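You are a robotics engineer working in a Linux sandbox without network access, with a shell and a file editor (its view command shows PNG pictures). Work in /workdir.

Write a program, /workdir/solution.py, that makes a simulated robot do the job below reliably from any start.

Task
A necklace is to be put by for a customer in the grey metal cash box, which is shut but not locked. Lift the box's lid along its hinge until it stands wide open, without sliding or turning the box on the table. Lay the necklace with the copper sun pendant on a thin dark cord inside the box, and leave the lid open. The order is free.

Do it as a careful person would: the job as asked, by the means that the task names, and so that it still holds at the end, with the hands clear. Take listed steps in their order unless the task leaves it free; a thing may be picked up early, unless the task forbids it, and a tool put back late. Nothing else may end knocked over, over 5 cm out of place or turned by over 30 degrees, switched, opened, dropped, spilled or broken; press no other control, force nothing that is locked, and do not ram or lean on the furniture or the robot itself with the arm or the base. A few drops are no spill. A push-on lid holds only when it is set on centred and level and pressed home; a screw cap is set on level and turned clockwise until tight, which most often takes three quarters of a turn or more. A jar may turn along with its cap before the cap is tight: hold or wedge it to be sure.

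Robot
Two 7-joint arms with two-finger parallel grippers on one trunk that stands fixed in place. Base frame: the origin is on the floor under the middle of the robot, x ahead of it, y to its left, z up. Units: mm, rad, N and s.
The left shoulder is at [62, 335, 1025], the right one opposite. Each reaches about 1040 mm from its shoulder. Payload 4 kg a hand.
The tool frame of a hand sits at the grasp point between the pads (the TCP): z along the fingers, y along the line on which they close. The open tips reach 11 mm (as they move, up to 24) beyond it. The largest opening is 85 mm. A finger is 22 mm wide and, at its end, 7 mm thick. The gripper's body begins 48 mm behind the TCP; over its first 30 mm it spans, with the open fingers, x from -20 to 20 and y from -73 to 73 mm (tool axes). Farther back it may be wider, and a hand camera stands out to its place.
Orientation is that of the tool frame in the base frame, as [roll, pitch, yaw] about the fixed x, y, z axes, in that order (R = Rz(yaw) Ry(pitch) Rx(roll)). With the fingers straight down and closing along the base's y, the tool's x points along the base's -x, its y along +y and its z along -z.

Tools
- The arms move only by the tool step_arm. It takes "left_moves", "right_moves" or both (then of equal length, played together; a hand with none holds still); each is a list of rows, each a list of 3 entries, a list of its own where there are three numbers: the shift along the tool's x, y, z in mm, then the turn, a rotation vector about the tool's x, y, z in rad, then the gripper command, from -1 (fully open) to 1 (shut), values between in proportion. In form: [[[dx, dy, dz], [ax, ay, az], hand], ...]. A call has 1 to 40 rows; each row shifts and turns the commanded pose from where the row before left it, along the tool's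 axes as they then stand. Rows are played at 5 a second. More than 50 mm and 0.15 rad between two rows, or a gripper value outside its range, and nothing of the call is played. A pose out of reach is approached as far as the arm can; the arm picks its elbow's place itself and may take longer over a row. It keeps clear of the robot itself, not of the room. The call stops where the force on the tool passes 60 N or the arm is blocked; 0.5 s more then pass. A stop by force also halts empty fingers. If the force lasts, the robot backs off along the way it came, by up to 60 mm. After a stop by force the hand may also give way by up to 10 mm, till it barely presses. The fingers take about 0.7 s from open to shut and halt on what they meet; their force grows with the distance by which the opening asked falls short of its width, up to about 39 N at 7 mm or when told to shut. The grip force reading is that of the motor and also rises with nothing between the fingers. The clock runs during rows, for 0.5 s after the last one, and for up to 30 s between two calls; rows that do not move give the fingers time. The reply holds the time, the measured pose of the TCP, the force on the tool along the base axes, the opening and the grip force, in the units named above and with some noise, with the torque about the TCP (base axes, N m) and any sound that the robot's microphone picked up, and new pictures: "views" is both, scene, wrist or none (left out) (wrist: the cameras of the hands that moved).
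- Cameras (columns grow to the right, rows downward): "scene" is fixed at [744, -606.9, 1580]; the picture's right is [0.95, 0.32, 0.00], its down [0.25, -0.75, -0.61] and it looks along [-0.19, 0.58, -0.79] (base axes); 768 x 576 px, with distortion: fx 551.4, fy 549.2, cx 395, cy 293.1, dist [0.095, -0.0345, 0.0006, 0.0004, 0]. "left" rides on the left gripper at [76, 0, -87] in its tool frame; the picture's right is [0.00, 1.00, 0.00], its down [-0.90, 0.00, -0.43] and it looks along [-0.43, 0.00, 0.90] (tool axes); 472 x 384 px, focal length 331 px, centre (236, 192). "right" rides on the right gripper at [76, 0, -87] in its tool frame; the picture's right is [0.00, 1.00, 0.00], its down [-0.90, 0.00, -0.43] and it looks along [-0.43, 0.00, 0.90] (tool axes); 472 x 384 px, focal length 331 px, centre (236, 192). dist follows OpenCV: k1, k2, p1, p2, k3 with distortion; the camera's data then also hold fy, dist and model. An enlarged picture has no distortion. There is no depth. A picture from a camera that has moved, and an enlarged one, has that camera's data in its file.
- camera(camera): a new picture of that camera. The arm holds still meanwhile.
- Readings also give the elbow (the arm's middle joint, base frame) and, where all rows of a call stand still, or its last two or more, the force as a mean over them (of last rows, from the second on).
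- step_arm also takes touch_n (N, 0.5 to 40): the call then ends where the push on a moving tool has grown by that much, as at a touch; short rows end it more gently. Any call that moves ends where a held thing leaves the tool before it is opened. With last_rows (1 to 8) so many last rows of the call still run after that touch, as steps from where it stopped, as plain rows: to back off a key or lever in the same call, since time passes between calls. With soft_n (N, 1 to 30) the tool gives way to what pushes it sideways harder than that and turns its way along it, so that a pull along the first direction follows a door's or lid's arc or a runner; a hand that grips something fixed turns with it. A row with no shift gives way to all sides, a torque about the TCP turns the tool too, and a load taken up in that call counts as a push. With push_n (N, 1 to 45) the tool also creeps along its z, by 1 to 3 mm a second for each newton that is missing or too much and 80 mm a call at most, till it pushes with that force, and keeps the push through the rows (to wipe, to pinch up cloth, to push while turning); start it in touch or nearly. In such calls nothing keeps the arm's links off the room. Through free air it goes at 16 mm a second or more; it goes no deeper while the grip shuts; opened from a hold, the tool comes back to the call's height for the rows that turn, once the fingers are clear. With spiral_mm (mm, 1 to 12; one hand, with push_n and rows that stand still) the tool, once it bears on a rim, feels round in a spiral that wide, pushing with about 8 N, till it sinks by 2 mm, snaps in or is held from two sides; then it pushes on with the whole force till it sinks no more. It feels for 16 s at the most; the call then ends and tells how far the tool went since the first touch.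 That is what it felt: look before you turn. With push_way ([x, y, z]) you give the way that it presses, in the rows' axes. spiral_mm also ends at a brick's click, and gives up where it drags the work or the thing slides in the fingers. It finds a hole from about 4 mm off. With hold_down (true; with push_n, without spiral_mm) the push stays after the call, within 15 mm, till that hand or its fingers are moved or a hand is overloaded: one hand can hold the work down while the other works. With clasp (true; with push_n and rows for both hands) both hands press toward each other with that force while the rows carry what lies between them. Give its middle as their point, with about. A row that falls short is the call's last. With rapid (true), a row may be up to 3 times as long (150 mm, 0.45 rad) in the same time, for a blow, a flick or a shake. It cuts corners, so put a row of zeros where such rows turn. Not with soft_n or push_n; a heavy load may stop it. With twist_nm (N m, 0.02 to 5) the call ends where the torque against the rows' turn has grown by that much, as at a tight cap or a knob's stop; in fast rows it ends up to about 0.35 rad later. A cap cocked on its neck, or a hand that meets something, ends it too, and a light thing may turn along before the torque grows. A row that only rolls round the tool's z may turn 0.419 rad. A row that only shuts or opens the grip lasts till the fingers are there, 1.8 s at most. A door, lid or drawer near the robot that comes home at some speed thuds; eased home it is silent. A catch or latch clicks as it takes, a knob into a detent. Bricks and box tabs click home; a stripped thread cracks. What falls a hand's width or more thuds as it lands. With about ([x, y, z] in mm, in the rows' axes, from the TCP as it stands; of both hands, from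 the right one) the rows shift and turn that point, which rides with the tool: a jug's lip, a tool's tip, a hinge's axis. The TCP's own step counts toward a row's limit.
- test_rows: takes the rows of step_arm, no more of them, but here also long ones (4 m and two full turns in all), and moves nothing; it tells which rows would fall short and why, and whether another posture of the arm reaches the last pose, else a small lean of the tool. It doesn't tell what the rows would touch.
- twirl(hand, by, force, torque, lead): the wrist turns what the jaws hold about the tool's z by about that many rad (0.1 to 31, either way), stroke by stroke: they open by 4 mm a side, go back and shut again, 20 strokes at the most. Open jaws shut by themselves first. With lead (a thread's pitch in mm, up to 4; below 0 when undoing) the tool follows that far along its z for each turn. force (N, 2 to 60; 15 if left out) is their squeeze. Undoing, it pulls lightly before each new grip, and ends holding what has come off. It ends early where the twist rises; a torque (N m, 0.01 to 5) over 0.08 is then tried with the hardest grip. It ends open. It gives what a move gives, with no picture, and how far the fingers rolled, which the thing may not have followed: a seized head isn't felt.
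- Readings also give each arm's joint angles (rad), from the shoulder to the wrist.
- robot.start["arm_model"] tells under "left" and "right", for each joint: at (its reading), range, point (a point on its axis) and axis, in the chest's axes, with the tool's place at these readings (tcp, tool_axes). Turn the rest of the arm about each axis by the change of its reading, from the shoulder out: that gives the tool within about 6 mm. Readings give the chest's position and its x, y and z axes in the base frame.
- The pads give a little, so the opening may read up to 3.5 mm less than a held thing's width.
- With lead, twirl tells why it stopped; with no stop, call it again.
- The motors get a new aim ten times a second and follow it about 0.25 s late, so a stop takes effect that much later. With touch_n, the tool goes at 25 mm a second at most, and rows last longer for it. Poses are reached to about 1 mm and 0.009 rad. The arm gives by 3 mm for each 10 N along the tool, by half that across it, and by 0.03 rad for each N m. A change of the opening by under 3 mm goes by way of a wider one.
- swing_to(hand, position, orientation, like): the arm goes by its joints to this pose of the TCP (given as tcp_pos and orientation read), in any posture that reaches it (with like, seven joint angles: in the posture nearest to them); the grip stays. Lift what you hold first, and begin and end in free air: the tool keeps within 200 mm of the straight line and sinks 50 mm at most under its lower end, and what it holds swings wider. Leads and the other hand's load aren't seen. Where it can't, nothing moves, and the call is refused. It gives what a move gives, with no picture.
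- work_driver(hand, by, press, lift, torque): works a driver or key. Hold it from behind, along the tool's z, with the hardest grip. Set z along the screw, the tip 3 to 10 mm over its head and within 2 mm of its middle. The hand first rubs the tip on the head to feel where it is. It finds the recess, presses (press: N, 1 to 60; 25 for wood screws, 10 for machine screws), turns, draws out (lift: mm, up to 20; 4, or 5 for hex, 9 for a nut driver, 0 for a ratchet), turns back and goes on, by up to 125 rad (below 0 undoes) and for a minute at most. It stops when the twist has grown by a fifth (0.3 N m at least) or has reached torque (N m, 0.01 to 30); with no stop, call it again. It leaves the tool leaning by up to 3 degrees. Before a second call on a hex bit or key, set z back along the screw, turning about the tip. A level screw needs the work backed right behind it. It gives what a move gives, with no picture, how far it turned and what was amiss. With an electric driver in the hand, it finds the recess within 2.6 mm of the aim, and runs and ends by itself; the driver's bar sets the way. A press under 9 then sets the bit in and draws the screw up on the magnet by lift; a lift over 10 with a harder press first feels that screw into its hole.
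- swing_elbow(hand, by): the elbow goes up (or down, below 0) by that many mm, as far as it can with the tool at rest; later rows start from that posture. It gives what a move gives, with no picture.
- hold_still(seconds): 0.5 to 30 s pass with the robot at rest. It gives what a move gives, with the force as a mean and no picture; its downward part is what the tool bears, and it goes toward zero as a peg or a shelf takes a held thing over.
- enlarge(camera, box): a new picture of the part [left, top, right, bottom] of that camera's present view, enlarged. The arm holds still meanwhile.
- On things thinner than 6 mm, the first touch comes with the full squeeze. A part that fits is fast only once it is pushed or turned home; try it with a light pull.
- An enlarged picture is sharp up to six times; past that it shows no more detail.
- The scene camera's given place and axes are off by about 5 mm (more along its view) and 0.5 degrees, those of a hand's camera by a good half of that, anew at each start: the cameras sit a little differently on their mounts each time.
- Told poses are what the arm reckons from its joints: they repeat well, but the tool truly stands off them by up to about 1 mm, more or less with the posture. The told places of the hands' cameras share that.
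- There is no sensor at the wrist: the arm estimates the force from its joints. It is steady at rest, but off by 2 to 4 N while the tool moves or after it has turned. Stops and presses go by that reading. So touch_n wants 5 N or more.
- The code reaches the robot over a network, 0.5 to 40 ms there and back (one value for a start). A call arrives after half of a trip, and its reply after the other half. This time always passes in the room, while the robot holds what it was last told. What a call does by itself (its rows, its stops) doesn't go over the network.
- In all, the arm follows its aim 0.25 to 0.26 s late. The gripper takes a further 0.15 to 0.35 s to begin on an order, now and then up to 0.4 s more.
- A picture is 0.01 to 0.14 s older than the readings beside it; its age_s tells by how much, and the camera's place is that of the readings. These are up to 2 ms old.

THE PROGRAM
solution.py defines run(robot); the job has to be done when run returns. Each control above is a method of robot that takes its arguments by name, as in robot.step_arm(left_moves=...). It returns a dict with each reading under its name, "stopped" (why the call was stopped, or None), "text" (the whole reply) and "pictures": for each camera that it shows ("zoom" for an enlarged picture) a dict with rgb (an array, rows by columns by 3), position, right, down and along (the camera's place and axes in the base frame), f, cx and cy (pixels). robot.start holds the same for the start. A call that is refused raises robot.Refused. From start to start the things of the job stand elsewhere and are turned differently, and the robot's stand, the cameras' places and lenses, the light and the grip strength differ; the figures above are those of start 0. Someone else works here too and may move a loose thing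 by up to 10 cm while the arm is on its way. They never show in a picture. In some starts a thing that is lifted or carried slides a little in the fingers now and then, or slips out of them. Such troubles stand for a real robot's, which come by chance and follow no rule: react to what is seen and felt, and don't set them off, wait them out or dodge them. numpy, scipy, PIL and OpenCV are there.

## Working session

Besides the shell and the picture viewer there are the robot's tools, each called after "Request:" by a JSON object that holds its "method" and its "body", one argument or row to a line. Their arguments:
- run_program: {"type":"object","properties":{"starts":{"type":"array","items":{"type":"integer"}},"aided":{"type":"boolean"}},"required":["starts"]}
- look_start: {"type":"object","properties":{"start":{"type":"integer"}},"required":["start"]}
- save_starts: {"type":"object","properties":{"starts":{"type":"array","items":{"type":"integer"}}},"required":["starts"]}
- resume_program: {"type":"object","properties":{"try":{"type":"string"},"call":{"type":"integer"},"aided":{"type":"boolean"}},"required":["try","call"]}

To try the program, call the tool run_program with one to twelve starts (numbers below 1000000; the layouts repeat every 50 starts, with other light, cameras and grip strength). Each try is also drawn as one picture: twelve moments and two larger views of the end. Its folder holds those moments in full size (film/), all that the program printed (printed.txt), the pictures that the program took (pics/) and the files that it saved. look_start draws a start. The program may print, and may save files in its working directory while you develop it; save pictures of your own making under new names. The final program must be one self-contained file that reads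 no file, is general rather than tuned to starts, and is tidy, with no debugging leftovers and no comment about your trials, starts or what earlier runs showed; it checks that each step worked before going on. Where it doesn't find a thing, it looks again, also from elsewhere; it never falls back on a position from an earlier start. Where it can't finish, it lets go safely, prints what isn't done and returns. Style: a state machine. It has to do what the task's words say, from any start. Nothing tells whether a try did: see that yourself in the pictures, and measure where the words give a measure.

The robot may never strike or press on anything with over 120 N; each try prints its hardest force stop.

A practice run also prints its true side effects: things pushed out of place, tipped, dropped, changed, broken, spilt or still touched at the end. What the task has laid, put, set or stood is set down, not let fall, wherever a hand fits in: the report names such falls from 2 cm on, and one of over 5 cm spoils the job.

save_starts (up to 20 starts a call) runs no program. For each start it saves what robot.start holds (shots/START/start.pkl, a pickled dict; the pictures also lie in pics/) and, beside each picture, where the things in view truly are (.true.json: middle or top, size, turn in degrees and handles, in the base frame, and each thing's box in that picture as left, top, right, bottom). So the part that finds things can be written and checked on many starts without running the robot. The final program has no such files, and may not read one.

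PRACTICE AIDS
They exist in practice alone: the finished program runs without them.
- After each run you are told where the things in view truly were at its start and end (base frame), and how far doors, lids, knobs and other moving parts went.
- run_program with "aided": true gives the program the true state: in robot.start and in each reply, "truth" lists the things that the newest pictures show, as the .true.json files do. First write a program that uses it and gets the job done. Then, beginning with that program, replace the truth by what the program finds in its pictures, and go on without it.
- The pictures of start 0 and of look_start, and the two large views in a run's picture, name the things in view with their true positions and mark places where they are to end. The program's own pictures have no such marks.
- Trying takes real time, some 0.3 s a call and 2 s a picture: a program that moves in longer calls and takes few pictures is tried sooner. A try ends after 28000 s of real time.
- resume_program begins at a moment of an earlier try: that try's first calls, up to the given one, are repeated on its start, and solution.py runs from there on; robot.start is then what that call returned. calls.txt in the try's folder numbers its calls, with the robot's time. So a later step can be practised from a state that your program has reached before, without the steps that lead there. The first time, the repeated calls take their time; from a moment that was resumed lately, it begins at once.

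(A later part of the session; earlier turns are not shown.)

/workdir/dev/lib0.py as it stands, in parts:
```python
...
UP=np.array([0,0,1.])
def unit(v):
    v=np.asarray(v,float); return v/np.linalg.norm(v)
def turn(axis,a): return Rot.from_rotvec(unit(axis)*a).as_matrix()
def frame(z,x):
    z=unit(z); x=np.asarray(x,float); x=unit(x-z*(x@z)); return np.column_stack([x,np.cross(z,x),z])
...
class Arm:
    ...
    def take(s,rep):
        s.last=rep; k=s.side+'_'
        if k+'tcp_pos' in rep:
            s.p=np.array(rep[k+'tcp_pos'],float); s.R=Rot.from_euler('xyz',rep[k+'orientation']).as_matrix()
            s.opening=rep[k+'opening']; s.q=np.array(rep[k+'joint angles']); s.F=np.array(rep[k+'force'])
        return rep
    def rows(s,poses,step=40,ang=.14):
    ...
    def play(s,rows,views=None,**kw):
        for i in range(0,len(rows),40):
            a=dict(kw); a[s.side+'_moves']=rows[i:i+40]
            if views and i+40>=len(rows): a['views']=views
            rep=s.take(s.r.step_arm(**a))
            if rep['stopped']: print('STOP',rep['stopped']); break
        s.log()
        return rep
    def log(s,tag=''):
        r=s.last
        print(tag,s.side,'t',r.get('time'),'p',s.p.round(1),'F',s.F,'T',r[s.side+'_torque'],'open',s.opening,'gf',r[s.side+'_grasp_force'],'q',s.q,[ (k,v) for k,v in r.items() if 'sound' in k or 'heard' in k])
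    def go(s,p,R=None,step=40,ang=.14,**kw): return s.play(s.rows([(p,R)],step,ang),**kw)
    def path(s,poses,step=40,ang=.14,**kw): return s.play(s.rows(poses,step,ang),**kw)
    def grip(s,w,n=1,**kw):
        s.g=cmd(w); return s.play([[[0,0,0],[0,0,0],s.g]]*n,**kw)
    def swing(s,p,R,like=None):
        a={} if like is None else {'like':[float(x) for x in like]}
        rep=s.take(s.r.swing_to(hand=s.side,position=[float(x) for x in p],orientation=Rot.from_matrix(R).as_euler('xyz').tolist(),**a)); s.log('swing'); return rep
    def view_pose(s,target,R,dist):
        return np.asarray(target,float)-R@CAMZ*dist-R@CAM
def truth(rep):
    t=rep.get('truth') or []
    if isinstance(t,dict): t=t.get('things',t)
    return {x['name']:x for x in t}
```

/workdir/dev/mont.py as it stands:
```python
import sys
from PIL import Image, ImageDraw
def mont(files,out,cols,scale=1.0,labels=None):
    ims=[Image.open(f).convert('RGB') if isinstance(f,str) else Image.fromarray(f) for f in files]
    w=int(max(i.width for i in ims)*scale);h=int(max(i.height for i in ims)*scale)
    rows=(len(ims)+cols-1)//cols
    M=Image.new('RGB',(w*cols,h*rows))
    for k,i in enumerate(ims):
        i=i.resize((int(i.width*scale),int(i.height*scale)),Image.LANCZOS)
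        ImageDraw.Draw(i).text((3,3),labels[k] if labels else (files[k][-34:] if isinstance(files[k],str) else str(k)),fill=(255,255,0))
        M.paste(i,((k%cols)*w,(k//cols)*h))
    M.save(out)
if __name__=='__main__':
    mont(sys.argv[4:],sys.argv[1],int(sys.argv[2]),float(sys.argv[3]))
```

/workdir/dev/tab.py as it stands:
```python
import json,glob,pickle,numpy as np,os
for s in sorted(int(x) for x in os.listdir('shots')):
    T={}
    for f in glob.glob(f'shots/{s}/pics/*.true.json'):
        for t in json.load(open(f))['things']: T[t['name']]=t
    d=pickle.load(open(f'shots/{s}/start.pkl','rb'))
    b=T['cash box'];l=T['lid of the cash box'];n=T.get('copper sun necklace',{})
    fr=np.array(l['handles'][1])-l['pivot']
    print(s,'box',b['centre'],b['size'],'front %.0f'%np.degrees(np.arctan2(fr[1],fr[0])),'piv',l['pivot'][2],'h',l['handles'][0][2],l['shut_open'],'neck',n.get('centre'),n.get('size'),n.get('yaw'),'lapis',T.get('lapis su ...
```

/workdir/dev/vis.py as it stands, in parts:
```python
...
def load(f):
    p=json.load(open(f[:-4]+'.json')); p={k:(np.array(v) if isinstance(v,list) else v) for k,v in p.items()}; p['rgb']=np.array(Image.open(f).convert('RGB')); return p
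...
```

```bash
cd /workdir; head -8 runs/003_start0/printed.txt
cat dev/lib0.py > solution.py; cat >> solution.py <<'E'
def run(robot):
    T=truth(robot.start)
    L=Arm(robot,'left');A=Arm(robot,'right')
    lid=T['lid of the cash box'];piv=np.array(lid['pivot']);h=np.array(lid['handles'][0]);ax=unit(lid['axis'])
    fr=np.cross(UP,ax)
    R0=A.R.copy()
    al=np.radians(15)
    Rg=frame(-UP*np.cos(al)-fr*np.sin(al)-.3*ax,ax)
    A.grip(26)
    pg=h-Rg[:,2]*13
    A.swing(pg-Rg[:,2]*50,Rg)
    A.go(pg,Rg,step=10,touch_n=8)
    A.grip(0,2)
    def arc(a): M=turn(ax,np.radians(a)); return piv+M@(pg-piv),M@Rg
    def show(rep): t=truth(rep); print(t['lid of the cash box']['now'],t['lid of the cash box']['pivot'],t['cash box']['yaw'])
    for a in (20,40,60,80,95):
        rep=A.path([arc(a-10),arc(a-5),arc(a)])
    show(robot.camera(camera='scene'))
    rep=A.grip(26,4,views='scene'); show(rep)
    rep=A.go(A.p-A.R[:,2]*50,step=10,views='scene'); show(rep)
    A.go(A.p+[0,0,150])
    A.swing(A.view_pose(h+[10,0,0],turn([0,1,0],.2)@R0,350),turn([0,1,0],.2)@R0)
    rep=robot.camera(camera='right'); print(list(truth(rep)))
    robot.enlarge(camera='scene',box=[300,300,560,530])
    Rn=frame(-UP,[0,-1,0])
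    L.grip(50)
    c=np.array([581,292,750.])
    L.swing(c+[0,0,100],Rn)
    robot.camera(camera='left')
    L.go(c+[0,0,15],Rn,step=10,touch_n=6)
    L.go(c+[0,0,26],Rn,views='wrist')
    L.grip(0,2,views='wrist')
    def sh(rep): print(truth(rep).get('copper sun necklace'))
    sh(L.go(c+[20,-5,100],Rn,step=15,views='both'))
    sh(L.go(c+[100,-15,220],Rn,step=15,views='both'))
    sh(L.go(c+[160,-15,330],Rn,step=15,views='both'))
    sh(L.go(c+[60,-250,380],Rn,step=15,views='both'))
E
```

```text
 right t 1.4 p [ 493.7 -386.7 1037.5] F [ 0.4 -0.5  0.2] T [0.06, -0.03, -0.01] open 25.5 gf 0.1 q [ 0.497  0.408  0.935  1.522 -0.33   1.379 -2.683] []
swing right t 4.8 p [ 678.6 -242.9  921.5] F [ 0.1 -0.5  2.5] T [0.25, 0.28, -0.17] open 25.5 gf 0.0 q [ 0.124  1.045  0.003  0.557 -0.035  1.714 -1.735] []
 right t 7.7 p [ 668.3 -241.5  860.6] F [0.1 1.1 0.5] T [-0.02, -0.04, -0.13] open 25.5 gf 0.0 q [ 0.129  1.037  0.007  0.768 -0.035  1.51  -1.731] []
 right t 9.1 p [ 668.  -241.4  860.7] F [-0.7  1.2  1.2] T [-0.19, 0.12, -0.06] open 7.6 gf 38.7 q [ 0.129  1.037  0.007  0.768 -0.035  1.51  -1.731] []
 right t 10.0 p [ 658.3 -241.3  871.8] F [ 2.4  1.  -6.7] T [0.18, -0.13, 0.05] open 7.6 gf 38.8 q [ 0.154  0.841  0.017  1.131 -0.012  1.162 -1.747] []
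 right t 10.9 p [ 642.7 -241.1  885.1] F [ 1.2  3.5 -7.1] T [0.03, -0.16, -0.23] open 7.6 gf 38.7 q [ 0.188  0.686  0.035  1.421  0.016  0.867 -1.78 ] []
 right t 11.8 p [ 630.3 -241.8  894. ] F [ 1.7 -0.1 -8.6] T [0.16, 0.03, 0.14] open 7.6 gf 38.7 q [ 0.248  0.569  0.082  1.667  0.059  0.571 -1.845] []
 right t 12.8 p [ 613.2 -239.9  900.9] F [-1.3 -0.6 -8. ] T [0.11, -0.01, -0.25] open 7.6 gf 38.8 q [ 0.394  0.483  0.218  1.908  0.138  0.26  -1.967] []
```

Request:
{"method": "run_program", "body": {
  "starts": [0],
  "aided": true
}}

```text
start 0: the program crashed; ended at 21 s after 14 calls; force stops 0; side effects: none; picture: runs/004_start0/film.png
truly, at the start (base frame, mm): lid of the cash box middle [667.0, -242.0, 828.0], turned to -0.0 degrees (shut 0.0, open 100.0); copper sun necklace middle [691.0, 284.0, 753.0], turned -90.0 degrees; cash box middle [671.0, -242.0, 777.0], turned 88.0 degrees; cash box key middle [738.0, -238.0, 785.0], turned to 90.0 degrees (shut 0.0, open 90.0); turquoise shell pendant middle [580.0, 82.0, 757.0], turned -90.0 degrees; drop charm middle [577.0, 113.0, 756.0], turned -90.0 degrees; green stone pendant middle [581.0, 135.0, 759.0], turned -90.0 degrees; dolphin charm middle [586.0, 103.0, 756.0], turned -90.0 degrees; malachite sun pendant middle [585.0, 28.0, 758.0], turned -90.0 degrees; shell charm middle [602.0, 98.0, 756.0], turned -90.0 degrees; linen liner middle [602.0, 100.0, 753.0], turned -90.0 degrees; seahorse charm middle [609.0, 108.0, 758.0], turned -90.0 degrees; copper sun charm middle [616.0, 86.0, 758.0], turned -90.0 degrees; lapis pendant middle [622.0, 132.0, 758.0], turned -90.0 degrees; fish bead middle [626.0, 62.0, 757.0], turned -90.0 degrees; lapis sun pendant middle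 [585.0, -27.0, 758.0], turned -90.0 degrees
truly, at the end (base frame, mm): lid of the cash box middle [655.0, -241.0, 828.0], turned to -0.0 degrees (shut 0.0, open 100.0); copper sun necklace middle [691.0, 284.0, 753.0], turned -90.0 degrees; cash box middle [658.0, -241.0, 777.0], turned 87.0 degrees; cash box key middle [726.0, -237.0, 785.0], turned to 90.0 degrees (shut 0.0, open 90.0); lapis sun pendant middle [585.0, -27.0, 758.0], turned -90.0 degrees; turquoise shell pendant middle [580.0, 82.0, 757.0], turned -90.0 degrees; linen liner middle [602.0, -2.0, 754.0], turned -90.0 degrees; drop charm middle [577.0, 113.0, 756.0], turned -90.0 degrees; green stone pendant middle [581.0, 135.0, 759.0], turned -90.0 degrees; garnet sun pendant middle [625.0, 0.0, 758.0], turned -90.0 degrees; dolphin charm middle [586.0, 103.0, 756.0], turned -90.0 degrees; malachite sun pendant middle [585.0, 28.0, 758.0], turned -90.0 degrees; shell charm middle [602.0, 98.0, 756.0], turned -90.0 degrees; linen liner middle [602.0, 100.0, 753.0], turned -90.0 degrees; seahorse charm middle [609.0, 108.0, 758.0], turned -90.0 degrees; copper sun charm middle [616.0, 86.0, 758.0], turned -90.0 degrees
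truly, parts that move: lid of the cash box turns from 0 (shut) to 100 (open) degrees: -0 at the start, -0 to 67.8 on the way, -0 at the end; cash box key turns from 0 (shut) to 90 (open) degrees: 90 at the start, 90 to 90 on the way, 90 at the end
p [ 668.9 -246.5  861.3] F [1.7 0.6 2.1] T [-0.31, 0.01, -0.26] open 8.1 gf 38.7 q [-0.044  1.108 -0.108  0.679 -0.206  1.6   -1.642] []
 right t 10.1 p [ 645.1 -244.8  882.4] F [ 3.2 -0.7 -6.2] T [0.01, 0.02, -0.1] open 8.1 gf 38.8 q [-0.087  0.745 -0.148  1.36  -0.227  0.946 -1.492] []
 right t 11.5 p [ 615.  -243.1  898.6] F [ 2.5 -0.4 -6.4] T [0.11, 0.31, -0.27] open 8.1 gf 38.8 q [-0.209  0.539 -0.304  1.841 -0.339  0.356 -1.272] []
 right t 13.0 p [ 580.9 -243.3  904.1] F [ 2.4 -2.3 -9.3] T [0.13, 0.32, -0.24] open 8.1 gf 38.8 q [-0.508  0.574 -0.71   2.267 -0.201 -0.386 -1.237] []
 right t 14.6 p [ 556.6 -240.7  899. ] F [ 4.4  0.4 -1.7] T [0.02, -0.05, -0.27] open 8.1 gf 39.0 q [-0.524  0.864 -0.813  2.536 -0.119 -1.126 -1.073] []
 right t 15.5 p [ 556.1 -240.7  898.9] F [ 3.1  0.  -0.3] T [0.2, -0.2, -0.28] open 8.1 gf 39.3 q [-0.632  0.993 -1.014  2.534 -0.23  -1.173 -0.852] []
67.8 [580.0, -237.0, 805.0] 87.0
 right t 18.1 p [ 556.1 -240.7  898.9] F [ 3.5 -0.2 -2.8] T [0.34, -0.17, 0.07] open 26.0 gf 0.0 q [-0.632  0.991 -1.014  2.534 -0.232 -1.169 -0.852] []
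67.7 [580.0, -237.0, 805.0] 87.0
 right t 18.9 p [ 555.3 -241.2  899.9] F [ 1.  -1.9 -3.1] T [0.44, -0.27, 0.02] open 26.0 gf 0.1 q [-0.726  1.164 -1.237  2.531 -0.365 -1.234 -0.583] []
67.7 [580.0, -237.0, 805.0] 87.0
 right t 21.0 p [ 555.1 -242.  1048.5] F [ 3.7  0.  -3.2] T [0.26, -0.22, -0.1] open 26.0 gf 0.0 q [-1.068  0.675 -1.621  2.358 -0.86  -0.689 -0.461] [('heard', 'thud')]
Traceback (most recent call last):
  File "solution.py", line 77, in run
    A.swing(A.view_pose(h+[10,0,0],turn([0,1,0],.2)@R0,350),turn([0,1,0],.2)@R0)
    ~~~~~~~^^^^^^^^^^^^^^^^^^^^^^^^^^^^^^^^^^^^^^^^^^^^^^^^^^^^^^^^^^^^^^^^^^^^^
  File "solution.py", line 49, in swing
    rep=s.take(s.r.swing_to(hand=s.side,position=[float(x) for x in p],orientation=Rot.from_matrix(R).as_euler('xyz').tolist(),**a)); s.log('swing'); return rep
               ~~~~~~~~~~~~^^^^^^^^^^^^^^^^^^^^^^^^^^^^^^^^^^^^^^^^^^^^^^^^^^^^^^^^^^^^^^^^^^^^^^^^^^^^^^^^^^^^^^^^^^^^^^^^^^^^^^^^
Refused: it found no way there; nothing moved
```

```bash
cd /workdir; cat > dev/kin.py <<'E'
import numpy as np, cv2
def rod(v): return cv2.Rodrigues(np.asarray(v,float))[0]
def logm(R):
    from scipy.spatial.transform import Rotation as Rot
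    return Rot.from_matrix(R).as_rotvec()
class Kin:
    def __init__(s,start,side):
        m=start['arm_model'][side]; C=np.array(start['chest axes']).T; o=np.array(start['chest position'])
        s.at=np.array(m['at']); s.lim=np.array(m['range']); s.pt=np.array(m['point'])@C.T+o
        s.ax=np.array(m['axis'])@C.T; s.ax/=np.linalg.norm(s.ax,axis=1)[:,None]
        s.tcp=C@m['tcp']+o; s.R=C@np.array(m['tool_axes']).T
        s.shoulder=s.pt[1]
    def fk(s,q):
        M=np.eye(3);t=np.zeros(3);P=[];A=[]
        for i in range(7):
            P.append(M@s.pt[i]+t);A.append(M@s.ax[i])
            r=rod(s.ax[i]*(q[i]-s.at[i])); t=t+M@(s.pt[i]-r@s.pt[i]); M=M@r
        return M@s.tcp+t,M@s.R,np.array(P),np.array(A)
E
python3 -c "
import sys,pickle;sys.path.insert(0,'dev')
from kin import *
np.set_printoptions(suppress=True,precision=2)
d=pickle.load(open('shots/0/start.pkl','rb'))
for side in ('left','right'):
    k=Kin(d,side); p,R,P,A=k.fk(np.zeros(7)); print(p,R,P,A,sep='\n')
print(k.fk([-0.508,0.574,-0.71,2.267,-0.201,-0.386,-1.237])[0])
"
```

```text
[  59.93  328.48 2069.54]
[[-1.  0.  0.]
 [-0. -1.  0.]
 [ 0.  0.  1.]]
[[  60.    329.9   896.5 ]
 [  59.97  335.28 1024.9 ]
 [  59.96  341.64 1235.31]
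 [  59.98  335.28 1445.7 ]
 [  60.02  328.9  1654.16]
 [  60.03  328.72 1760.04]
 [  59.96  328.53 1927.54]]
[[ 0.  0. -1.]
 [-0.  1.  0.]
 [ 0. -0.  1.]
 [-0.  1.  0.]
 [ 0. -0.  1.]
 [-0.  1. -0.]
 [ 0.  0.  1.]]
[  59.91 -328.83 2069.51]
[[-1.  0.  0.]
 [-0. -1.  0.]
 [ 0.  0.  1.]]
[[  60.   -330.1   896.5 ]
 [  60.04 -335.47 1024.9 ]
 [  60.01 -341.88 1235.23]
 [  59.97 -335.45 1445.62]
 [  59.94 -329.08 1654.09]
 [  59.97 -329.   1760.01]
 [  59.93 -328.79 1927.41]]
[[ 0.  0.  1.]
 [-0.  1.  0.]
 [-0.  0. -1.]
 [-0.  1.  0.]
 [-0.  0. -1.]
 [-0.  1.  0.]
 [-0. -0. -1.]]
[ 580.5  -243.44  904.41]
```

Request:
{"method": "save_starts", "body": {
  "starts": [20,21,22,23,24,25,26,27,28,29]
}}

```text
shots/20: start.pkl, pics/000_scene.true.json, pics/000_right.true.json, pics/000_left.true.json
shots/21: start.pkl, pics/000_scene.true.json, pics/000_right.true.json, pics/000_left.true.json
shots/22: start.pkl, pics/000_scene.true.json, pics/000_right.true.json, pics/000_left.true.json
shots/23: start.pkl, pics/000_scene.true.json, pics/000_right.true.json, pics/000_left.true.json
shots/24: start.pkl, pics/000_scene.true.json, pics/000_right.true.json, pics/000_left.true.json
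shots/25: start.pkl, pics/000_scene.true.json, pics/000_right.true.json, pics/000_left.true.json
shots/26: start.pkl, pics/000_scene.true.json, pics/000_right.true.json, pics/000_left.true.json
shots/27: start.pkl, pics/000_scene.true.json, pics/000_right.true.json, pics/000_left.true.json
shots/28: start.pkl, pics/000_scene.true.json, pics/000_right.true.json, pics/000_left.true.json
shots/29: start.pkl, pics/000_scene.true.json, pics/000_right.true.json, pics/000_left.true.json
```

```bash
cd /workdir; python3 dev/tab.py | tail -10 | cut -c1-170
```

```text
20 box [709.0, -410.0, 777.0] [250.0, 159.0, 55.0] front -32 piv 805.0 h 849.0 [0.0, 100.0] neck [741.0, 284.0, 753.0] [42.0, 253.0, 7.0] -90.0 lapis [635.0, -27.0, 758.0
21 box [674.0, -265.0, 777.0] [250.0, 159.0, 55.0] front -165 piv 805.0 h 849.0 [0.0, 100.0] neck [741.0, 334.0, 753.0] [42.0, 253.0, 7.0] -90.0 lapis [635.0, 23.0, 758.0
22 box [688.0, -317.0, 777.0] [250.0, 159.0, 55.0] front 103 piv 805.0 h 849.0 [0.0, 100.0] neck [741.0, 284.0, 753.0] [42.0, 253.0, 7.0] -90.0 lapis [635.0, -27.0, 758.0
23 box [775.0, -342.0, 777.0] [250.0, 159.0, 55.0] front 18 piv 805.0 h 849.0 [0.0, 100.0] neck [791.0, 284.0, 753.0] [42.0, 253.0, 7.0] -90.0 lapis [685.0, -27.0, 758.0]
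24 box [684.0, -285.0, 777.0] [250.0, 159.0, 55.0] front 86 piv 805.0 h 849.0 [0.0, 100.0] neck [741.0, 284.0, 753.0] [42.0, 253.0, 7.0] -90.0 lapis [635.0, -27.0, 758.0]
25 box [709.0, -333.0, 777.0] [250.0, 159.0, 55.0] front 178 piv 805.0 h 849.0 [0.0, 100.0] neck [691.0, 284.0, 753.0] [42.0, 253.0, 7.0] -90.0 lapis [585.0, -27.0, 758.0
26 box [654.0, -301.0, 777.0] [250.0, 159.0, 55.0] front 179 piv 805.0 h 849.0 [0.0, 100.0] neck [741.0, 284.0, 753.0] [42.0, 253.0, 7.0] -90.0 lapis [635.0, -27.0, 758.0
27 box [601.0, -333.0, 777.0] [250.0, 159.0, 55.0] front -177 piv 805.0 h 849.0 [0.0, 100.0] neck [691.0, 334.0, 753.0] [42.0, 253.0, 7.0] -90.0 lapis [585.0, 23.0, 758.0
28 box [710.0, -282.0, 777.0] [250.0, 159.0, 55.0] front -159 piv 805.0 h 849.0 [0.0, 100.0] neck [741.0, 284.0, 753.0] [42.0, 253.0, 7.0] -90.0 lapis [635.0, -27.0, 758.
29 box [620.0, -408.0, 777.0] [250.0, 159.0, 55.0] front -174 piv 805.0 h 849.0 [0.0, 100.0] neck [691.0, 284.0, 753.0] [42.0, 253.0, 7.0] -90.0 lapis [585.0, -27.0, 758.
```

```bash
cd /workdir; python3 - <<'E'
s=open('dev/lib0.py').read()
s=s.replace("""            s.p=np.array(rep[k+'tcp_pos'],float); s.R=Rot.from_euler('xyz',rep[k+'orientation']).as_matrix()
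""","""            s.mp=np.array(rep[k+'tcp_pos'],float); s.mR=Rot.from_euler('xyz',rep[k+'orientation']).as_matrix()
            if rep['stopped'] or not hasattr(s,'p') or np.linalg.norm(s.p-s.mp)>6: s.p,s.R=s.mp,s.mR
""")
s=s.replace("""            rep=s.take(s.r.step_arm(**a))
""","""            for d,w,_ in rows[i:i+40]: s.p=s.p+s.R@d; s.R=s.R@Rot.from_rotvec(w).as_matrix()
            rep=s.take(s.r.step_arm(**a))
""")
s=s.replace("""        rep=s.take(s.r.swing_to(""","""        s.p,s.R=np.array(p,float),R
        rep=s.take(s.r.swing_to(""")
s=s.replace("'p',s.p.round(1),","'p',s.mp.round(1),'e',(s.mp-s.p).round(1),").replace("'T',r[s.side+'_torque'],","")
s+='''
def tip(w): return 24.3-57.15+np.sqrt(57.15**2-(w/2-6)**2)
'''
open('dev/lib0.py','w').write(s)
E
cat dev/lib0.py > solution.py; cat >> solution.py <<'E'
def run(robot):
    T=truth(robot.start)
    L=Arm(robot,'left');A=Arm(robot,'right')
    lid=T['lid of the cash box'];piv=np.array(lid['pivot']);h=np.array(lid['handles'][0]);ax=unit(lid['axis'])
    fr=np.cross(UP,ax)
    R0=A.R.copy()
    def pose(th,psi,r,n,W,a=0):
        th,psi=np.radians([th,psi])
        z=-(np.cos(psi)*fr+np.sin(psi)*UP); y=-np.sin(psi)*fr+np.cos(psi)*UP
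        t=piv+turn(ax,th)@(r*fr+n*UP)+a*ax
        return t+y*W/2-z*tip(W),frame(z,-ax)
    def show(rep): t=truth(rep); print('LID',t['lid of the cash box']['now'],t['lid of the cash box']['pivot'],t['cash box']['yaw'])
    Rv=frame(-fr*.6-UP*.8,fr)
    A.go(A.view_pose(piv+fr*150,Rv,220),Rv)
    robot.camera(camera='right');robot.enlarge(camera='right',box=[156,130,316,260])
    W=46
    A.grip(W)
    A.swing(*pose(0,48,200,40,W,-24))
    A.go(*pose(0,48,175,-8,W,-24),views='wrist')
    robot.enlarge(camera='right',box=[118,120,354,312])
    show(A.go(*pose(0,48,153,-8,W,-24),step=4,views='wrist'))
    robot.enlarge(camera='right',box=[118,120,354,312])
    def hook(th,psi,d):
        de=np.radians(th-psi); c=(159,2.5) if th-psi<-17 else (151,0)
        if th-psi>=-17: d-=8.4
        return pose(th,psi,c[0]-d*np.cos(de),c[1]+d*np.sin(de),W,-24)
    last=(0,48,9)
    for k in [(0,48,9),(10,48,9),(20,45,12),(35,45,14),(45,45,30),(55,45,30),(65,45,30),(75,45,30),(82,45,30),(89,45,30),(96,48,30)]:
        show(A.path([hook(*(np.array(last)*(1-f)+np.array(k)*f)) for f in (.25,.5,.75,1)],views='wrist')); last=k
    show(A.go(A.p-A.R[:,2]*60,step=10,views='both'))
    A.swing(A.view_pose(h+[-30,0,0],R0,330),R0)
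    rep=robot.camera(camera='right'); print(list(truth(rep)))
    Rn=frame(-UP,[0,-1,0])
    L.grip(50)
    c=np.array(T['copper sun necklace']['centre'])+[-110,8,-3]
    L.swing(c+[0,0,100],Rn)
    robot.camera(camera='left')
    L.go(c+[0,0,15],Rn,step=10,touch_n=6)
    L.go(c+[0,0,26],Rn,views='wrist')
    L.grip(0,2,views='wrist')
    def sh(rep): print(truth(rep).get('copper sun necklace'))
    sh(L.go(c+[20,-5,100],Rn,step=15,views='both'))
    sh(L.go(c+[60,-15,220],Rn,step=15,views='both'))
    sh(L.go(c+[60,-15,330],Rn,step=15,views='both'))
    sh(L.go(c+[-30,-250,350],Rn,step=15,views='both'))
E
```

```text
(no output)
```

Request:
{"method": "run_program", "body": {
  "starts": [16],
  "aided": true
}}

```text
start 16: the program ran to its end; ended at 53 s after 33 calls; force stops 0; side effects: none; picture: runs/006_start16/film.png
truly, at the start (base frame, mm): lid of the cash box middle [719.0, -333.0, 828.0], turned to -0.0 degrees (shut 0.0, open 100.0); copper sun necklace middle [741.0, 284.0, 753.0], turned -90.0 degrees; cash box middle [715.0, -333.0, 777.0], turned -93.0 degrees; turquoise shell pendant middle [630.0, 82.0, 757.0], turned -90.0 degrees; malachite sun pendant middle [635.0, 28.0, 758.0], turned -90.0 degrees; drop charm middle [627.0, 113.0, 756.0], turned -90.0 degrees; dolphin charm middle [636.0, 103.0, 756.0], turned -90.0 degrees; lapis sun pendant middle [635.0, -27.0, 758.0], turned -90.0 degrees; green stone pendant middle [631.0, 135.0, 759.0], turned -90.0 degrees; shell charm middle [652.0, 98.0, 756.0], turned -90.0 degrees; linen liner middle [652.0, -2.0, 754.0], turned -90.0 degrees; linen liner middle [652.0, 100.0, 753.0], turned -90.0 degrees; copper sun charm middle [666.0, 85.0, 758.0], turned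 -90.0 degrees; seahorse charm middle [659.0, 108.0, 758.0], turned -90.0 degrees; fish bead middle [676.0, 62.0, 757.0], turned -90.0 degrees; garnet sun pendant middle [675.0, 0.0, 758.0], turned -90.0 degrees
truly, at the end (base frame, mm): lid of the cash box middle [720.0, -333.0, 828.0], turned to -0.0 degrees (shut 0.0, open 100.0); copper sun necklace middle [743.0, 284.0, 753.0], turned -90.0 degrees; cash box middle [717.0, -333.0, 777.0], turned -93.0 degrees; cash box key middle [649.0, -336.0, 785.0], turned to 90.0 degrees (shut 0.0, open 90.0); malachite sun pendant middle [635.0, 28.0, 758.0], turned -90.0 degrees; turquoise shell pendant middle [630.0, 82.0, 757.0], turned -90.0 degrees; dolphin charm middle [636.0, 103.0, 756.0], turned -90.0 degrees; fish bead middle [676.0, 62.0, 757.0], turned -90.0 degrees; lapis sun pendant middle [635.0, -27.0, 758.0], turned -90.0 degrees; drop charm middle [627.0, 113.0, 756.0], turned -90.0 degrees; shell charm middle [652.0, 98.0, 756.0], turned -90.0 degrees; copper sun charm middle [666.0, 85.0, 758.0], turned -90.0 degrees; linen liner middle [652.0, -2.0, 754.0], turned -90.0 degrees; seahorse charm middle [659.0, 108.0, 758.0], turned -90.0 degrees; garnet sun pendant middle [675.0, 0.0, 758.0], turned -90.0 degrees; linen liner middle [652.0, 100.0, 753.0], turned -90.0 degrees
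truly, parts that move: lid of the cash box turns from 0 (shut) to 100 (open) degrees: -0 at the start, -0 to -0 on the way, -0 at the end; cash box key turns from 0 (shut) to 90 (open) degrees: 90 at the start, 90 to 90 on the way, 90 at the end; start key of the ultrasonic cleaner slides from 0 (shut) to 2 (open) mm: -0 at the start, -0 to -0 on the way, -0 at the end
.1 q [ 0.436  0.799  1.182  0.942  2.398 -1.763  0.433] []
['lid of the cash box', 'copper sun necklace', 'cash box', 'cash box key', 'turquoise shell pendant', 'malachite sun pendant', 'drop charm', 'dolphin charm', 'lapis sun pendant', 'green stone pendant', 'shell charm', 'linen liner', 'copper sun charm', 'seahorse charm', 'fish bead']
 left t 33.7 p [ 542.    45.7 1061.8] e [0. 0. 0.] F [-0.6  1.1  0.9] open 50.4 gf 0.1 q [ 0.368  0.651 -0.372  0.923  0.222  1.599  2.48 ] []
swing left t 36.6 p [631.  291.9 849.6] e [ 0.  -0.1 -0.4] F [0.6 0.5 2. ] open 50.4 gf 0.1 q [ 0.229  0.806  0.307  1.314 -0.251  1.058  1.686] []
STOP stopped in row 9 (left hand): the force on the tool changed by as much as was asked; the commanded pose now lies on the row's line, as far along as the tool got
 left t 40.6 p [631.3 291.9 777. ] e [0. 0. 0.] F [0.6 0.7 1.7] open 50.4 gf 0.1 q [ 0.208  0.908  0.265  1.367 -0.265  0.901  1.696] []
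 left t 41.3 p [630.8 291.8 776.8] e [-0.2 -0.2  0.8] F [2.  1.  2.9] open 50.4 gf 0.4 q [ 0.208  0.906  0.265  1.372 -0.265  0.897  1.696] []
 left t 43.0 p [631.7 291.8 780.6] e [ 0.7 -0.2  4.6] F [-1.1  0.9 10.2] open 0.0 gf 21.1 q [ 0.204  0.899  0.264  1.372 -0.267  0.897  1.7  ] []
STOP stopped in row 3 (left hand): the held thing left the tool; the commanded pose is now the measured one
 left t 44.0 p [635.8 291.2 791.7] e [0. 0. 0.] F [0.4 0.2 3. ] open 0.0 gf 25.1 q [ 0.202  0.89   0.26   1.344 -0.255  0.934  1.686] []
{'name': 'copper sun necklace', 'centre': [743.0, 284.0, 753.0], 'size': [42.0, 253.0, 7.0], 'yaw': -90.0, 'tilt': 0, 'foot_top_z': [748.0, 758.0]}
 left t 47.2 p [690.3 277.5 968.9] e [-0.7  0.5 -1.1] F [-0.7  0.  -0.1] open 0.0 gf 25.5 q [ 0.183  0.86   0.293  0.791 -0.222  1.513  1.593] []
{'name': 'copper sun necklace', 'centre': [743.0, 284.0, 753.0], 'size': [42.0, 253.0, 7.0], 'yaw': -90.0, 'tilt': 0, 'foot_top_z': [748.0, 758.0]}
 left t 49.3 p [ 690.2  276.9 1078.2] e [-0.8 -0.1 -1.8] F [0.1 0.6 0.2] open 0.0 gf 24.9 q [ 0.119  0.929  0.272  0.283 -0.234  1.937  1.529] []
{'name': 'copper sun necklace', 'centre': [743.0, 284.0, 753.0], 'size': [42.0, 253.0, 7.0], 'yaw': -90.0, 'tilt': 0, 'foot_top_z': [748.0, 758.0]}
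 left t 53.2 p [ 599.6   42.4 1098.4] e [-1.4  0.4 -1.6] F [0.7 0.5 0.6] open 0.0 gf 24.6 q [ 0.538  0.84   0.244  0.401 -0.192  1.908  1.134] []
{'name': 'copper sun necklace', 'centre': [743.0, 284.0, 753.0], 'size': [42.0, 253.0, 7.0], 'yaw': -90.0, 'tilt': 0, 'foot_top_z': [748.0, 758.0]}
```

```bash
cd /workdir; d=$(ls -d runs/* | tail -1); cut -c1-200 $d/printed.txt | sed 's/ q \[[^]]*\]//' | grep -v '^truly'; ls $d/pics/*.png | xargs -n1 basename | tr '\n' ' '
```

```text
 right t 2.5 p [ 564.5 -325.6  883. ] e [ 0.1 -0.2 -0.1] F [-3.7  1.5  3.6] open 85.3 gf 0.0 []
 right t 3.8 p [ 564.4 -325.6  883. ] e [-0.  -0.2 -0.1] F [-3.4  1.7  3.1] open 46.3 gf 0.0 []
swing right t 7.7 p [ 597.5 -351.1  876.7] e [-0.1  0.   0.2] F [-4.   0.6 -1.2] open 46.3 gf 0.0 []
 right t 8.6 p [ 623.  -351.7  831.8] e [0.4 0.7 3.3] F [-6.1  0.7  5.8] open 46.8 gf 2.2 []
 right t 10.3 p [ 644.5 -353.2  831.7] e [-0.1  0.3  3.2] F [-7.3  1.   6.3] open 47.2 gf 2.4 []
LID -0.0 [797.0, -337.0, 805.0] -93.0
 right t 11.6 p [ 645.  -353.1  832.2] e [ 0.4  0.4 -0.1] F [-3.5  1.2  1.7] open 46.3 gf 0.1 []
LID -0.0 [797.0, -337.0, 805.0] -93.0
 right t 12.9 p [ 647.  -353.   860.1] e [-0.4  0.6  0.2] F [-3.2 -0.2 -2.6] open 46.3 gf 0.0 []
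LID -0.0 [797.0, -337.0, 805.0] -93.0
 right t 14.2 p [ 655.4 -354.   885.1] e [-0.4  0.   0.2] F [-2.5 -0.7 -1.2] open 46.3 gf 0.0 []
LID -0.0 [797.0, -337.0, 805.0] -93.0
 right t 15.5 p [ 675.9 -354.8  919. ] e [-0.2  0.2 -0.3] F [-3.9  0.3 -2.4] open 46.3 gf 0.1 []
LID -0.0 [797.0, -337.0, 805.0] -93.0
 right t 16.8 p [ 704.3 -356.3  927. ] e [-0.   0.1 -1.1] F [-6.4  1.3  0.1] open 46.3 gf 0.1 []
LID -0.0 [797.0, -337.0, 805.0] -93.0
 right t 18.2 p [ 724.8 -357.1  944.9] e [ 0.3  0.4 -0.1] F [-5.2  1.7  1.7] open 46.3 gf 0.1 []
LID -0.0 [797.0, -337.0, 805.0] -93.0
 right t 19.5 p [ 747.1 -358.7  958.3] e [-0.1 -0.1  0.1] F [-5.5  0.4 -1.1] open 46.1 gf 0.2 []
LID -0.0 [797.0, -337.0, 805.0] -93.0
 right t 20.9 p [ 772.  -359.2  966.9] e [ 0.1  0.6 -0.3] F [-5.9  0.6 -1.3] open 46.3 gf 0.0 []
LID -0.0 [797.0, -337.0, 805.0] -93.0
 right t 22.2 p [ 789.7 -360.7  970.1] e [-0.3  0.  -0.8] F [-5.4  0.9 -1.2] open 46.3 gf 0.1 []
LID -0.0 [797.0, -337.0, 805.0] -93.0
 right t 23.5 p [ 808.6 -361.8  972.1] e [ 0.3 -0.2 -0.2] F [-4.   2.2 -1.4] open 46.3 gf 0.1 []
LID -0.0 [797.0, -337.0, 805.0] -93.0
 right t 24.8 p [ 827.5 -362.8  969.9] e [-0.1 -0.2 -0.7] F [-3.7  0.9  0.2] open 46.3 gf 0.1 []
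LID -0.0 [797.0, -337.0, 805.0] -93.0
 right t 26.7 p [ 786.8 -360.7 1015.2] e [-0.7 -0.1 -0. ] F [-4.8 -0.4 -1.2] open 46.3 gf 0.1 []
LID -0.0 [797.0, -337.0, 805.0] -93.0
swing right t 32.4 p [ 624.2 -333.6 1059.5] e [ 0.1 -0.4 -0.4] F [ 0.4  1.  -0.1] open 46.3 gf 0.1 []
['lid of the cash box', 'copper sun necklace', 'cash box', 'cash box key', 'turquoise shell pendant', 'malachite sun pendant', 'drop charm', 'dolphin charm', 'lapis sun pendant', 'green stone pendant'
 left t 33.7 p [ 542.    45.7 1061.8] e [0. 0. 0.] F [-0.6  1.1  0.9] open 50.4 gf 0.1 []
swing left t 36.6 p [631.  291.9 849.6] e [ 0.  -0.1 -0.4] F [0.6 0.5 2. ] open 50.4 gf 0.1 []
STOP stopped in row 9 (left hand): the force on the tool changed by as much as was asked; the commanded pose now lies on the row's line, as far along as the tool got
 left t 40.6 p [631.3 291.9 777. ] e [0. 0. 0.] F [0.6 0.7 1.7] open 50.4 gf 0.1 []
 left t 41.3 p [630.8 291.8 776.8] e [-0.2 -0.2  0.8] F [2.  1.  2.9] open 50.4 gf 0.4 []
 left t 43.0 p [631.7 291.8 780.6] e [ 0.7 -0.2  4.6] F [-1.1  0.9 10.2] open 0.0 gf 21.1 []
STOP stopped in row 3 (left hand): the held thing left the tool; the commanded pose is now the measured one
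 left t 44.0 p [635.8 291.2 791.7] e [0. 0. 0.] F [0.4 0.2 3. ] open 0.0 gf 25.1 []
{'name': 'copper sun necklace', 'centre': [743.0, 284.0, 753.0], 'size': [42.0, 253.0, 7.0], 'yaw': -90.0, 'tilt': 0, 'foot_top_z': [748.0, 758.0]}
 left t 47.2 p [690.3 277.5 968.9] e [-0.7  0.5 -1.1] F [-0.7  0.  -0.1] open 0.0 gf 25.5 []
{'name': 'copper sun necklace', 'centre': [743.0, 284.0, 753.0], 'size': [42.0, 253.0, 7.0], 'yaw': -90.0, 'tilt': 0, 'foot_top_z': [748.0, 758.0]}
 left t 49.3 p [ 690.2  276.9 1078.2] e [-0.8 -0.1 -1.8] F [0.1 0.6 0.2] open 0.0 gf 24.9 []
{'name': 'copper sun necklace', 'centre': [743.0, 284.0, 753.0], 'size': [42.0, 253.0, 7.0], 'yaw': -90.0, 'tilt': 0, 'foot_top_z': [748.0, 758.0]}
 left t 53.2 p [ 599.6   42.4 1098.4] e [-1.4  0.4 -1.6] F [0.7 0.5 0.6] open 0.0 gf 24.6 []
{'name': 'copper sun necklace', 'centre': [743.0, 284.0, 753.0], 'size': [42.0, 253.0, 7.0], 'yaw': -90.0, 'tilt': 0, 'foot_top_z': [748.0, 758.0]}
000_left.png 000_right.png 000_scene.png 002_right.png 003_zoom.png 007_right.png 008_zoom.png 009_right.png 010_zoom.png 011_right.png 012_right.png 014_right.png 015_right.png 016_right.png 017_right.png 019_right.png 020_right.png 021_right.png 022_right.png 024_right.png 025_right.png 025_scene.png 028_right.png 031_left.png 034_left.png 035_left.png 036_left.png 036_scene.png 037_left.png 037_scene.png 038_left.png 038_scene.png 039_left.png 039_scene.png 
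```

```bash
cd /workdir; d=$(ls -d runs/* | tail -1); python3 dev/mont.py pics/m1.png 3 1 $d/pics/{002_right,003_zoom,008_zoom,010_zoom,011_right,012_right,034_left,035_left,036_left}.png
```

```text
(no output)
```

View /workdir/pics/m1.png

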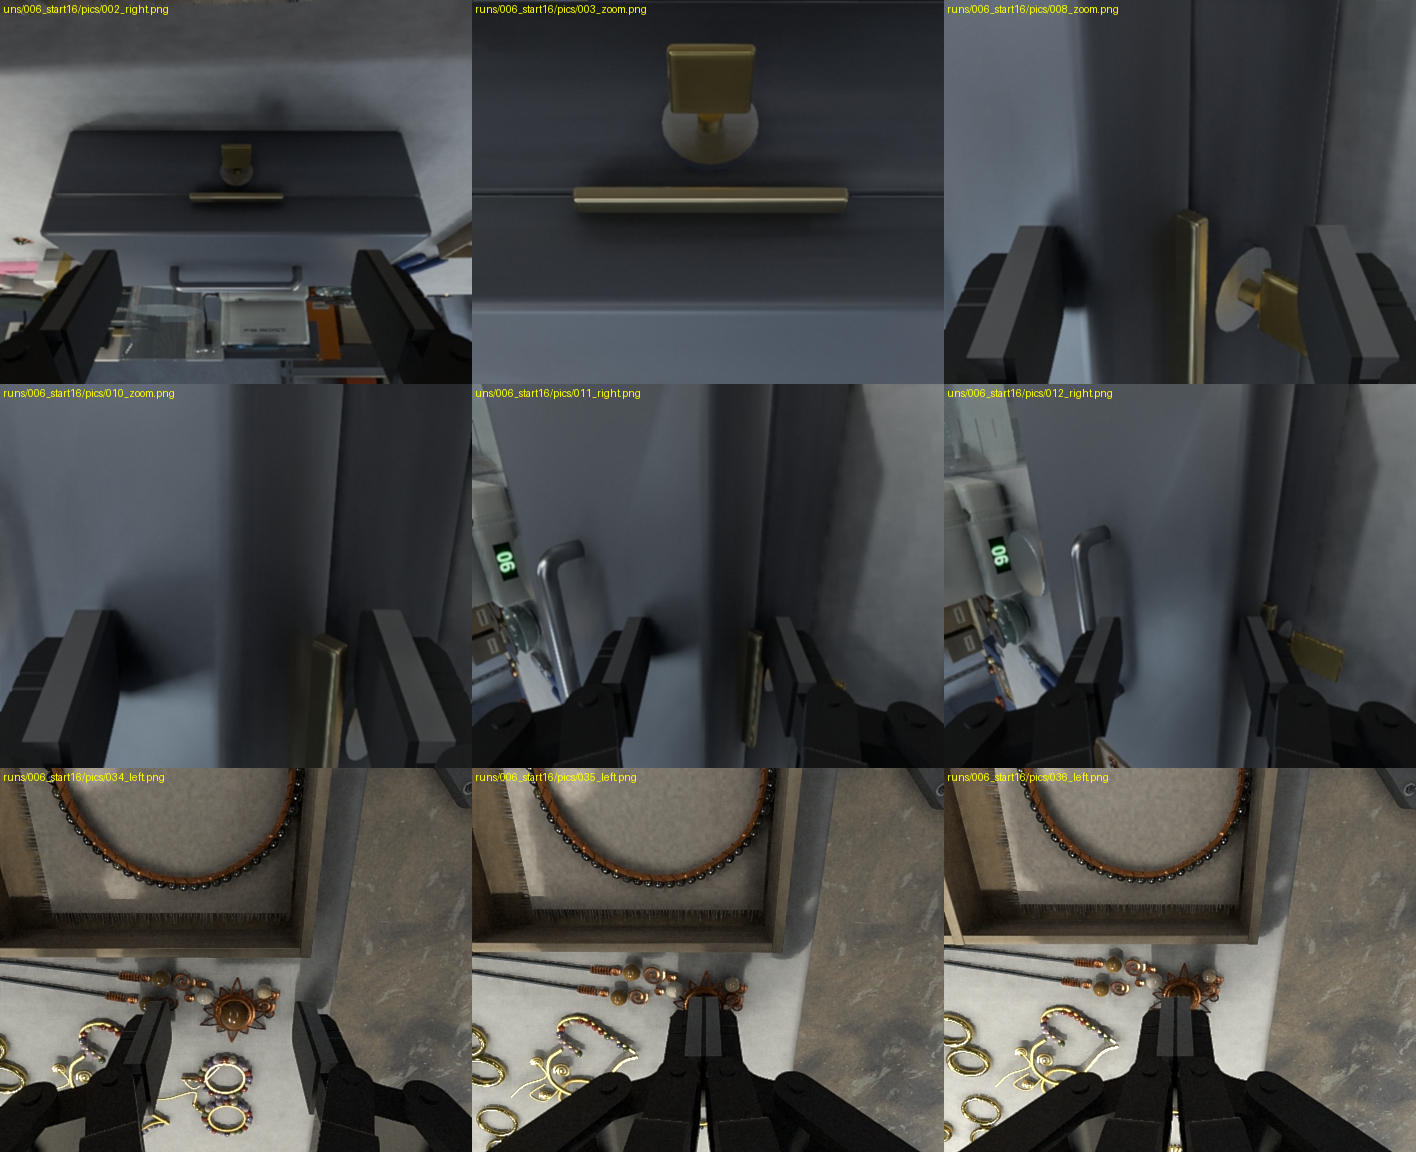

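```bash
cd /workdir; cat > dev/geo.py <<'E'
import json,glob,numpy as np,os,sys
sys.path.insert(0,'dev')
from vis import *
np.set_printoptions(suppress=True,precision=2)
rows=[]
for s in range(30):
    T={}
    for f in glob.glob(f'shots/{s}/pics/*.true.json'):
        for t in json.load(open(f))['things']: T[t['name']]=t
    b=T['cash box'];l=T['lid of the cash box'];k=T.get('cash box key')
    ax=np.array(l['axis']);ax/=np.linalg.norm(ax);fr=np.cross([0,0,1],ax);p=np.array(l['pivot'])
    rows.append([(np.array(x)-p)@fr for x in (b['centre'],l['centre'],l['handles'][0],l['handles'][1])]+[(np.array(k['handles'][0])-p)@fr if k else np.nan,(np.array(k['pivot'])-p)@fr if k else np.nan])
print(np.nanmean(rows,0))
ims=[np.array(Image.open(f).convert('RGB')) for f in ['shots/2/pics/000_right.png','shots/9/pics/000_right.png','shots/6/pics/000_left.png','shots/5/pics/000_right.png']]
out=np.vstack([np.hstack([cv2.resize((255*(i[225:340,x:x+100]/255.)**.5).astype(np.uint8),None,fx=3,fy=3,interpolation=cv2.INTER_CUBIC) for i in ims[j:j+2] for x in (40,332)]) for j in (0,2)])
Image.fromarray(out).save('pics/m1.png')
E
python3 dev/geo.py
```

```text
[ 80.65  76.96  75.93 155.01 173.03 150.96]
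```

View /workdir/pics/m1.png

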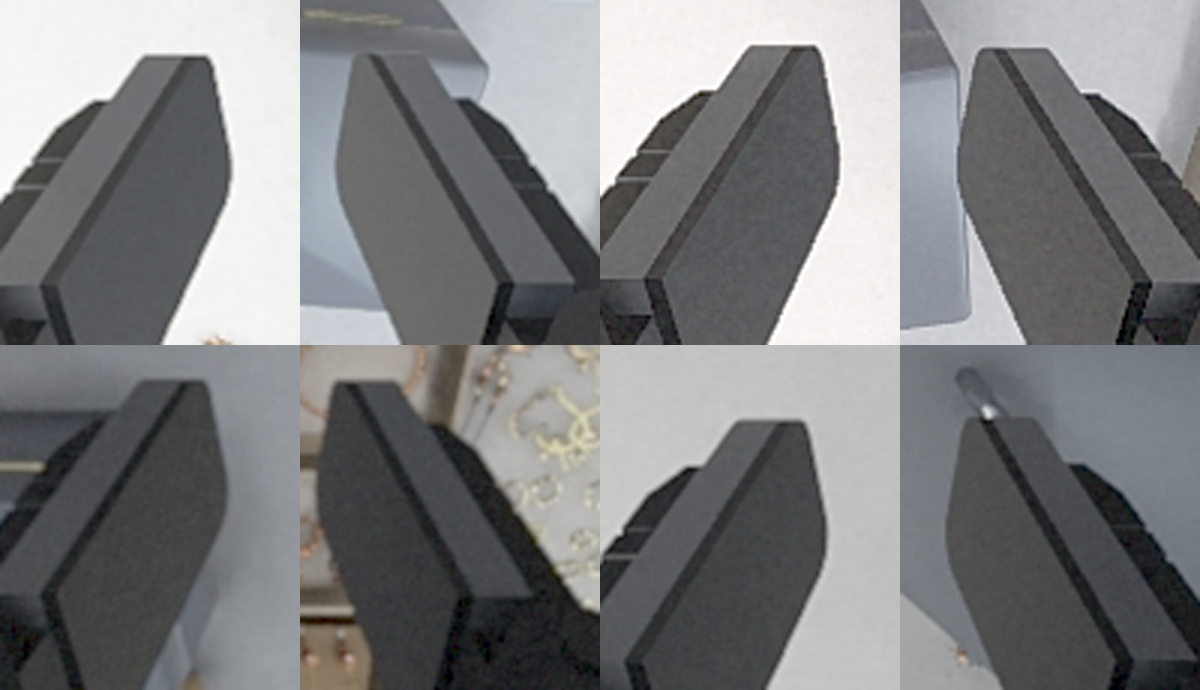

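```bash
cd /workdir; cat > dev/last.sh <<'E'
d=$(ls -d /workdir/runs/* | tail -${1:-1} | head -1); echo $d; sed 's/ q \[[^]]*\]//' $d/printed.txt | cut -c1-${2:-170} ; ls $d/pics/*.png | xargs -n1 basename | sed 's/.png//' | tr '\n' ' '; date
E
cat dev/lib0.py > solution.py; cat >> solution.py <<'E'
def run(robot):
    T=truth(robot.start)
    L=Arm(robot,'left');A=Arm(robot,'right')
    lid=T['lid of the cash box'];piv=np.array(lid['pivot']);h=np.array(lid['handles'][0]);ax=unit(lid['axis'])
    fr=np.cross(UP,ax)
    piv[:2]=np.mean([piv,h-76*fr,lid['handles'][1]-155*fr,lid['centre']-77*fr,T['cash box']['centre']-80.65*fr],0)[:2]
    R0=A.R.copy()
    def pose(th,psi,r,n,W,a=0):
        th,psi=np.radians([th,psi])
        z=-(np.cos(psi)*fr+np.sin(psi)*UP); y=-np.sin(psi)*fr+np.cos(psi)*UP
        t=piv+turn(ax,th)@(r*fr+n*UP)+a*ax
        return t+y*W/2-z*tip(W),frame(z,-ax)
    def show(rep): t=truth(rep); print('LID',t['lid of the cash box']['now'],t['lid of the cash box']['pivot'],t['cash box']['yaw'])
    W=54
    A.grip(W)
    A.swing(*pose(0,42,200,40,W,-24))
    A.go(*pose(0,42,170,-6,W,-24))
    show(A.go(*pose(0,42,151.5,-6,W,-24),step=4,views='wrist'))
    robot.enlarge(camera='right',box=[118,120,354,312])
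    def hook(th,psi,d):
        de=np.radians(th-psi); c=(157,2.5) if th-psi<-22 else (151,0)
        if th-psi>=-22: d-=6.5
        return pose(th,psi,c[0]-d*np.cos(de),c[1]+d*np.sin(de),W,-24)
    last=(0,42,7.4)
    for k in [(0,42,7.4),(10,42,8),(20,45,12),(35,45,14),(45,45,30),(55,45,30),(65,45,30),(75,45,30),(82,45,30),(89,45,30),(96,48,30)]:
        show(A.path([hook(*(np.array(last)*(1-f)+np.array(k)*f)) for f in (.25,.5,.75,1)],views='wrist')); last=k
    show(A.go(A.p-A.R[:,2]*60,step=10,views='both'))
    A.swing(A.view_pose(h+[-30,0,0],R0,330),R0)
    rep=robot.camera(camera='right'); print(list(truth(rep)))
    d=np.array([np.cos(.6),np.sin(.6),0])
    Rn=frame(-UP,np.cross(UP,d))
    L.grip(42)
    c=np.array(T['copper sun necklace']['centre'])+[-110,8,-3]-2*d
    L.swing(c+[0,0,100],Rn)
    robot.camera(camera='left')
    L.go(c+[0,0,15],Rn,step=10,touch_n=6)
    L.go(c+[0,0,24.5],Rn,views='wrist')
    L.grip(0,2,views='wrist')
    def sh(rep): print(truth(rep).get('copper sun necklace'))
    sh(L.go(c+[20,-5,100],Rn,step=15,views='both'))
    sh(L.go(c+[60,-15,220],Rn,step=15,views='both'))
    sh(L.go(c+[60,-15,320],Rn,step=15,views='both'))
    sh(L.go(c+[-30,-250,350],Rn,step=15,views='both'))
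E
```

```text
(no output)
```

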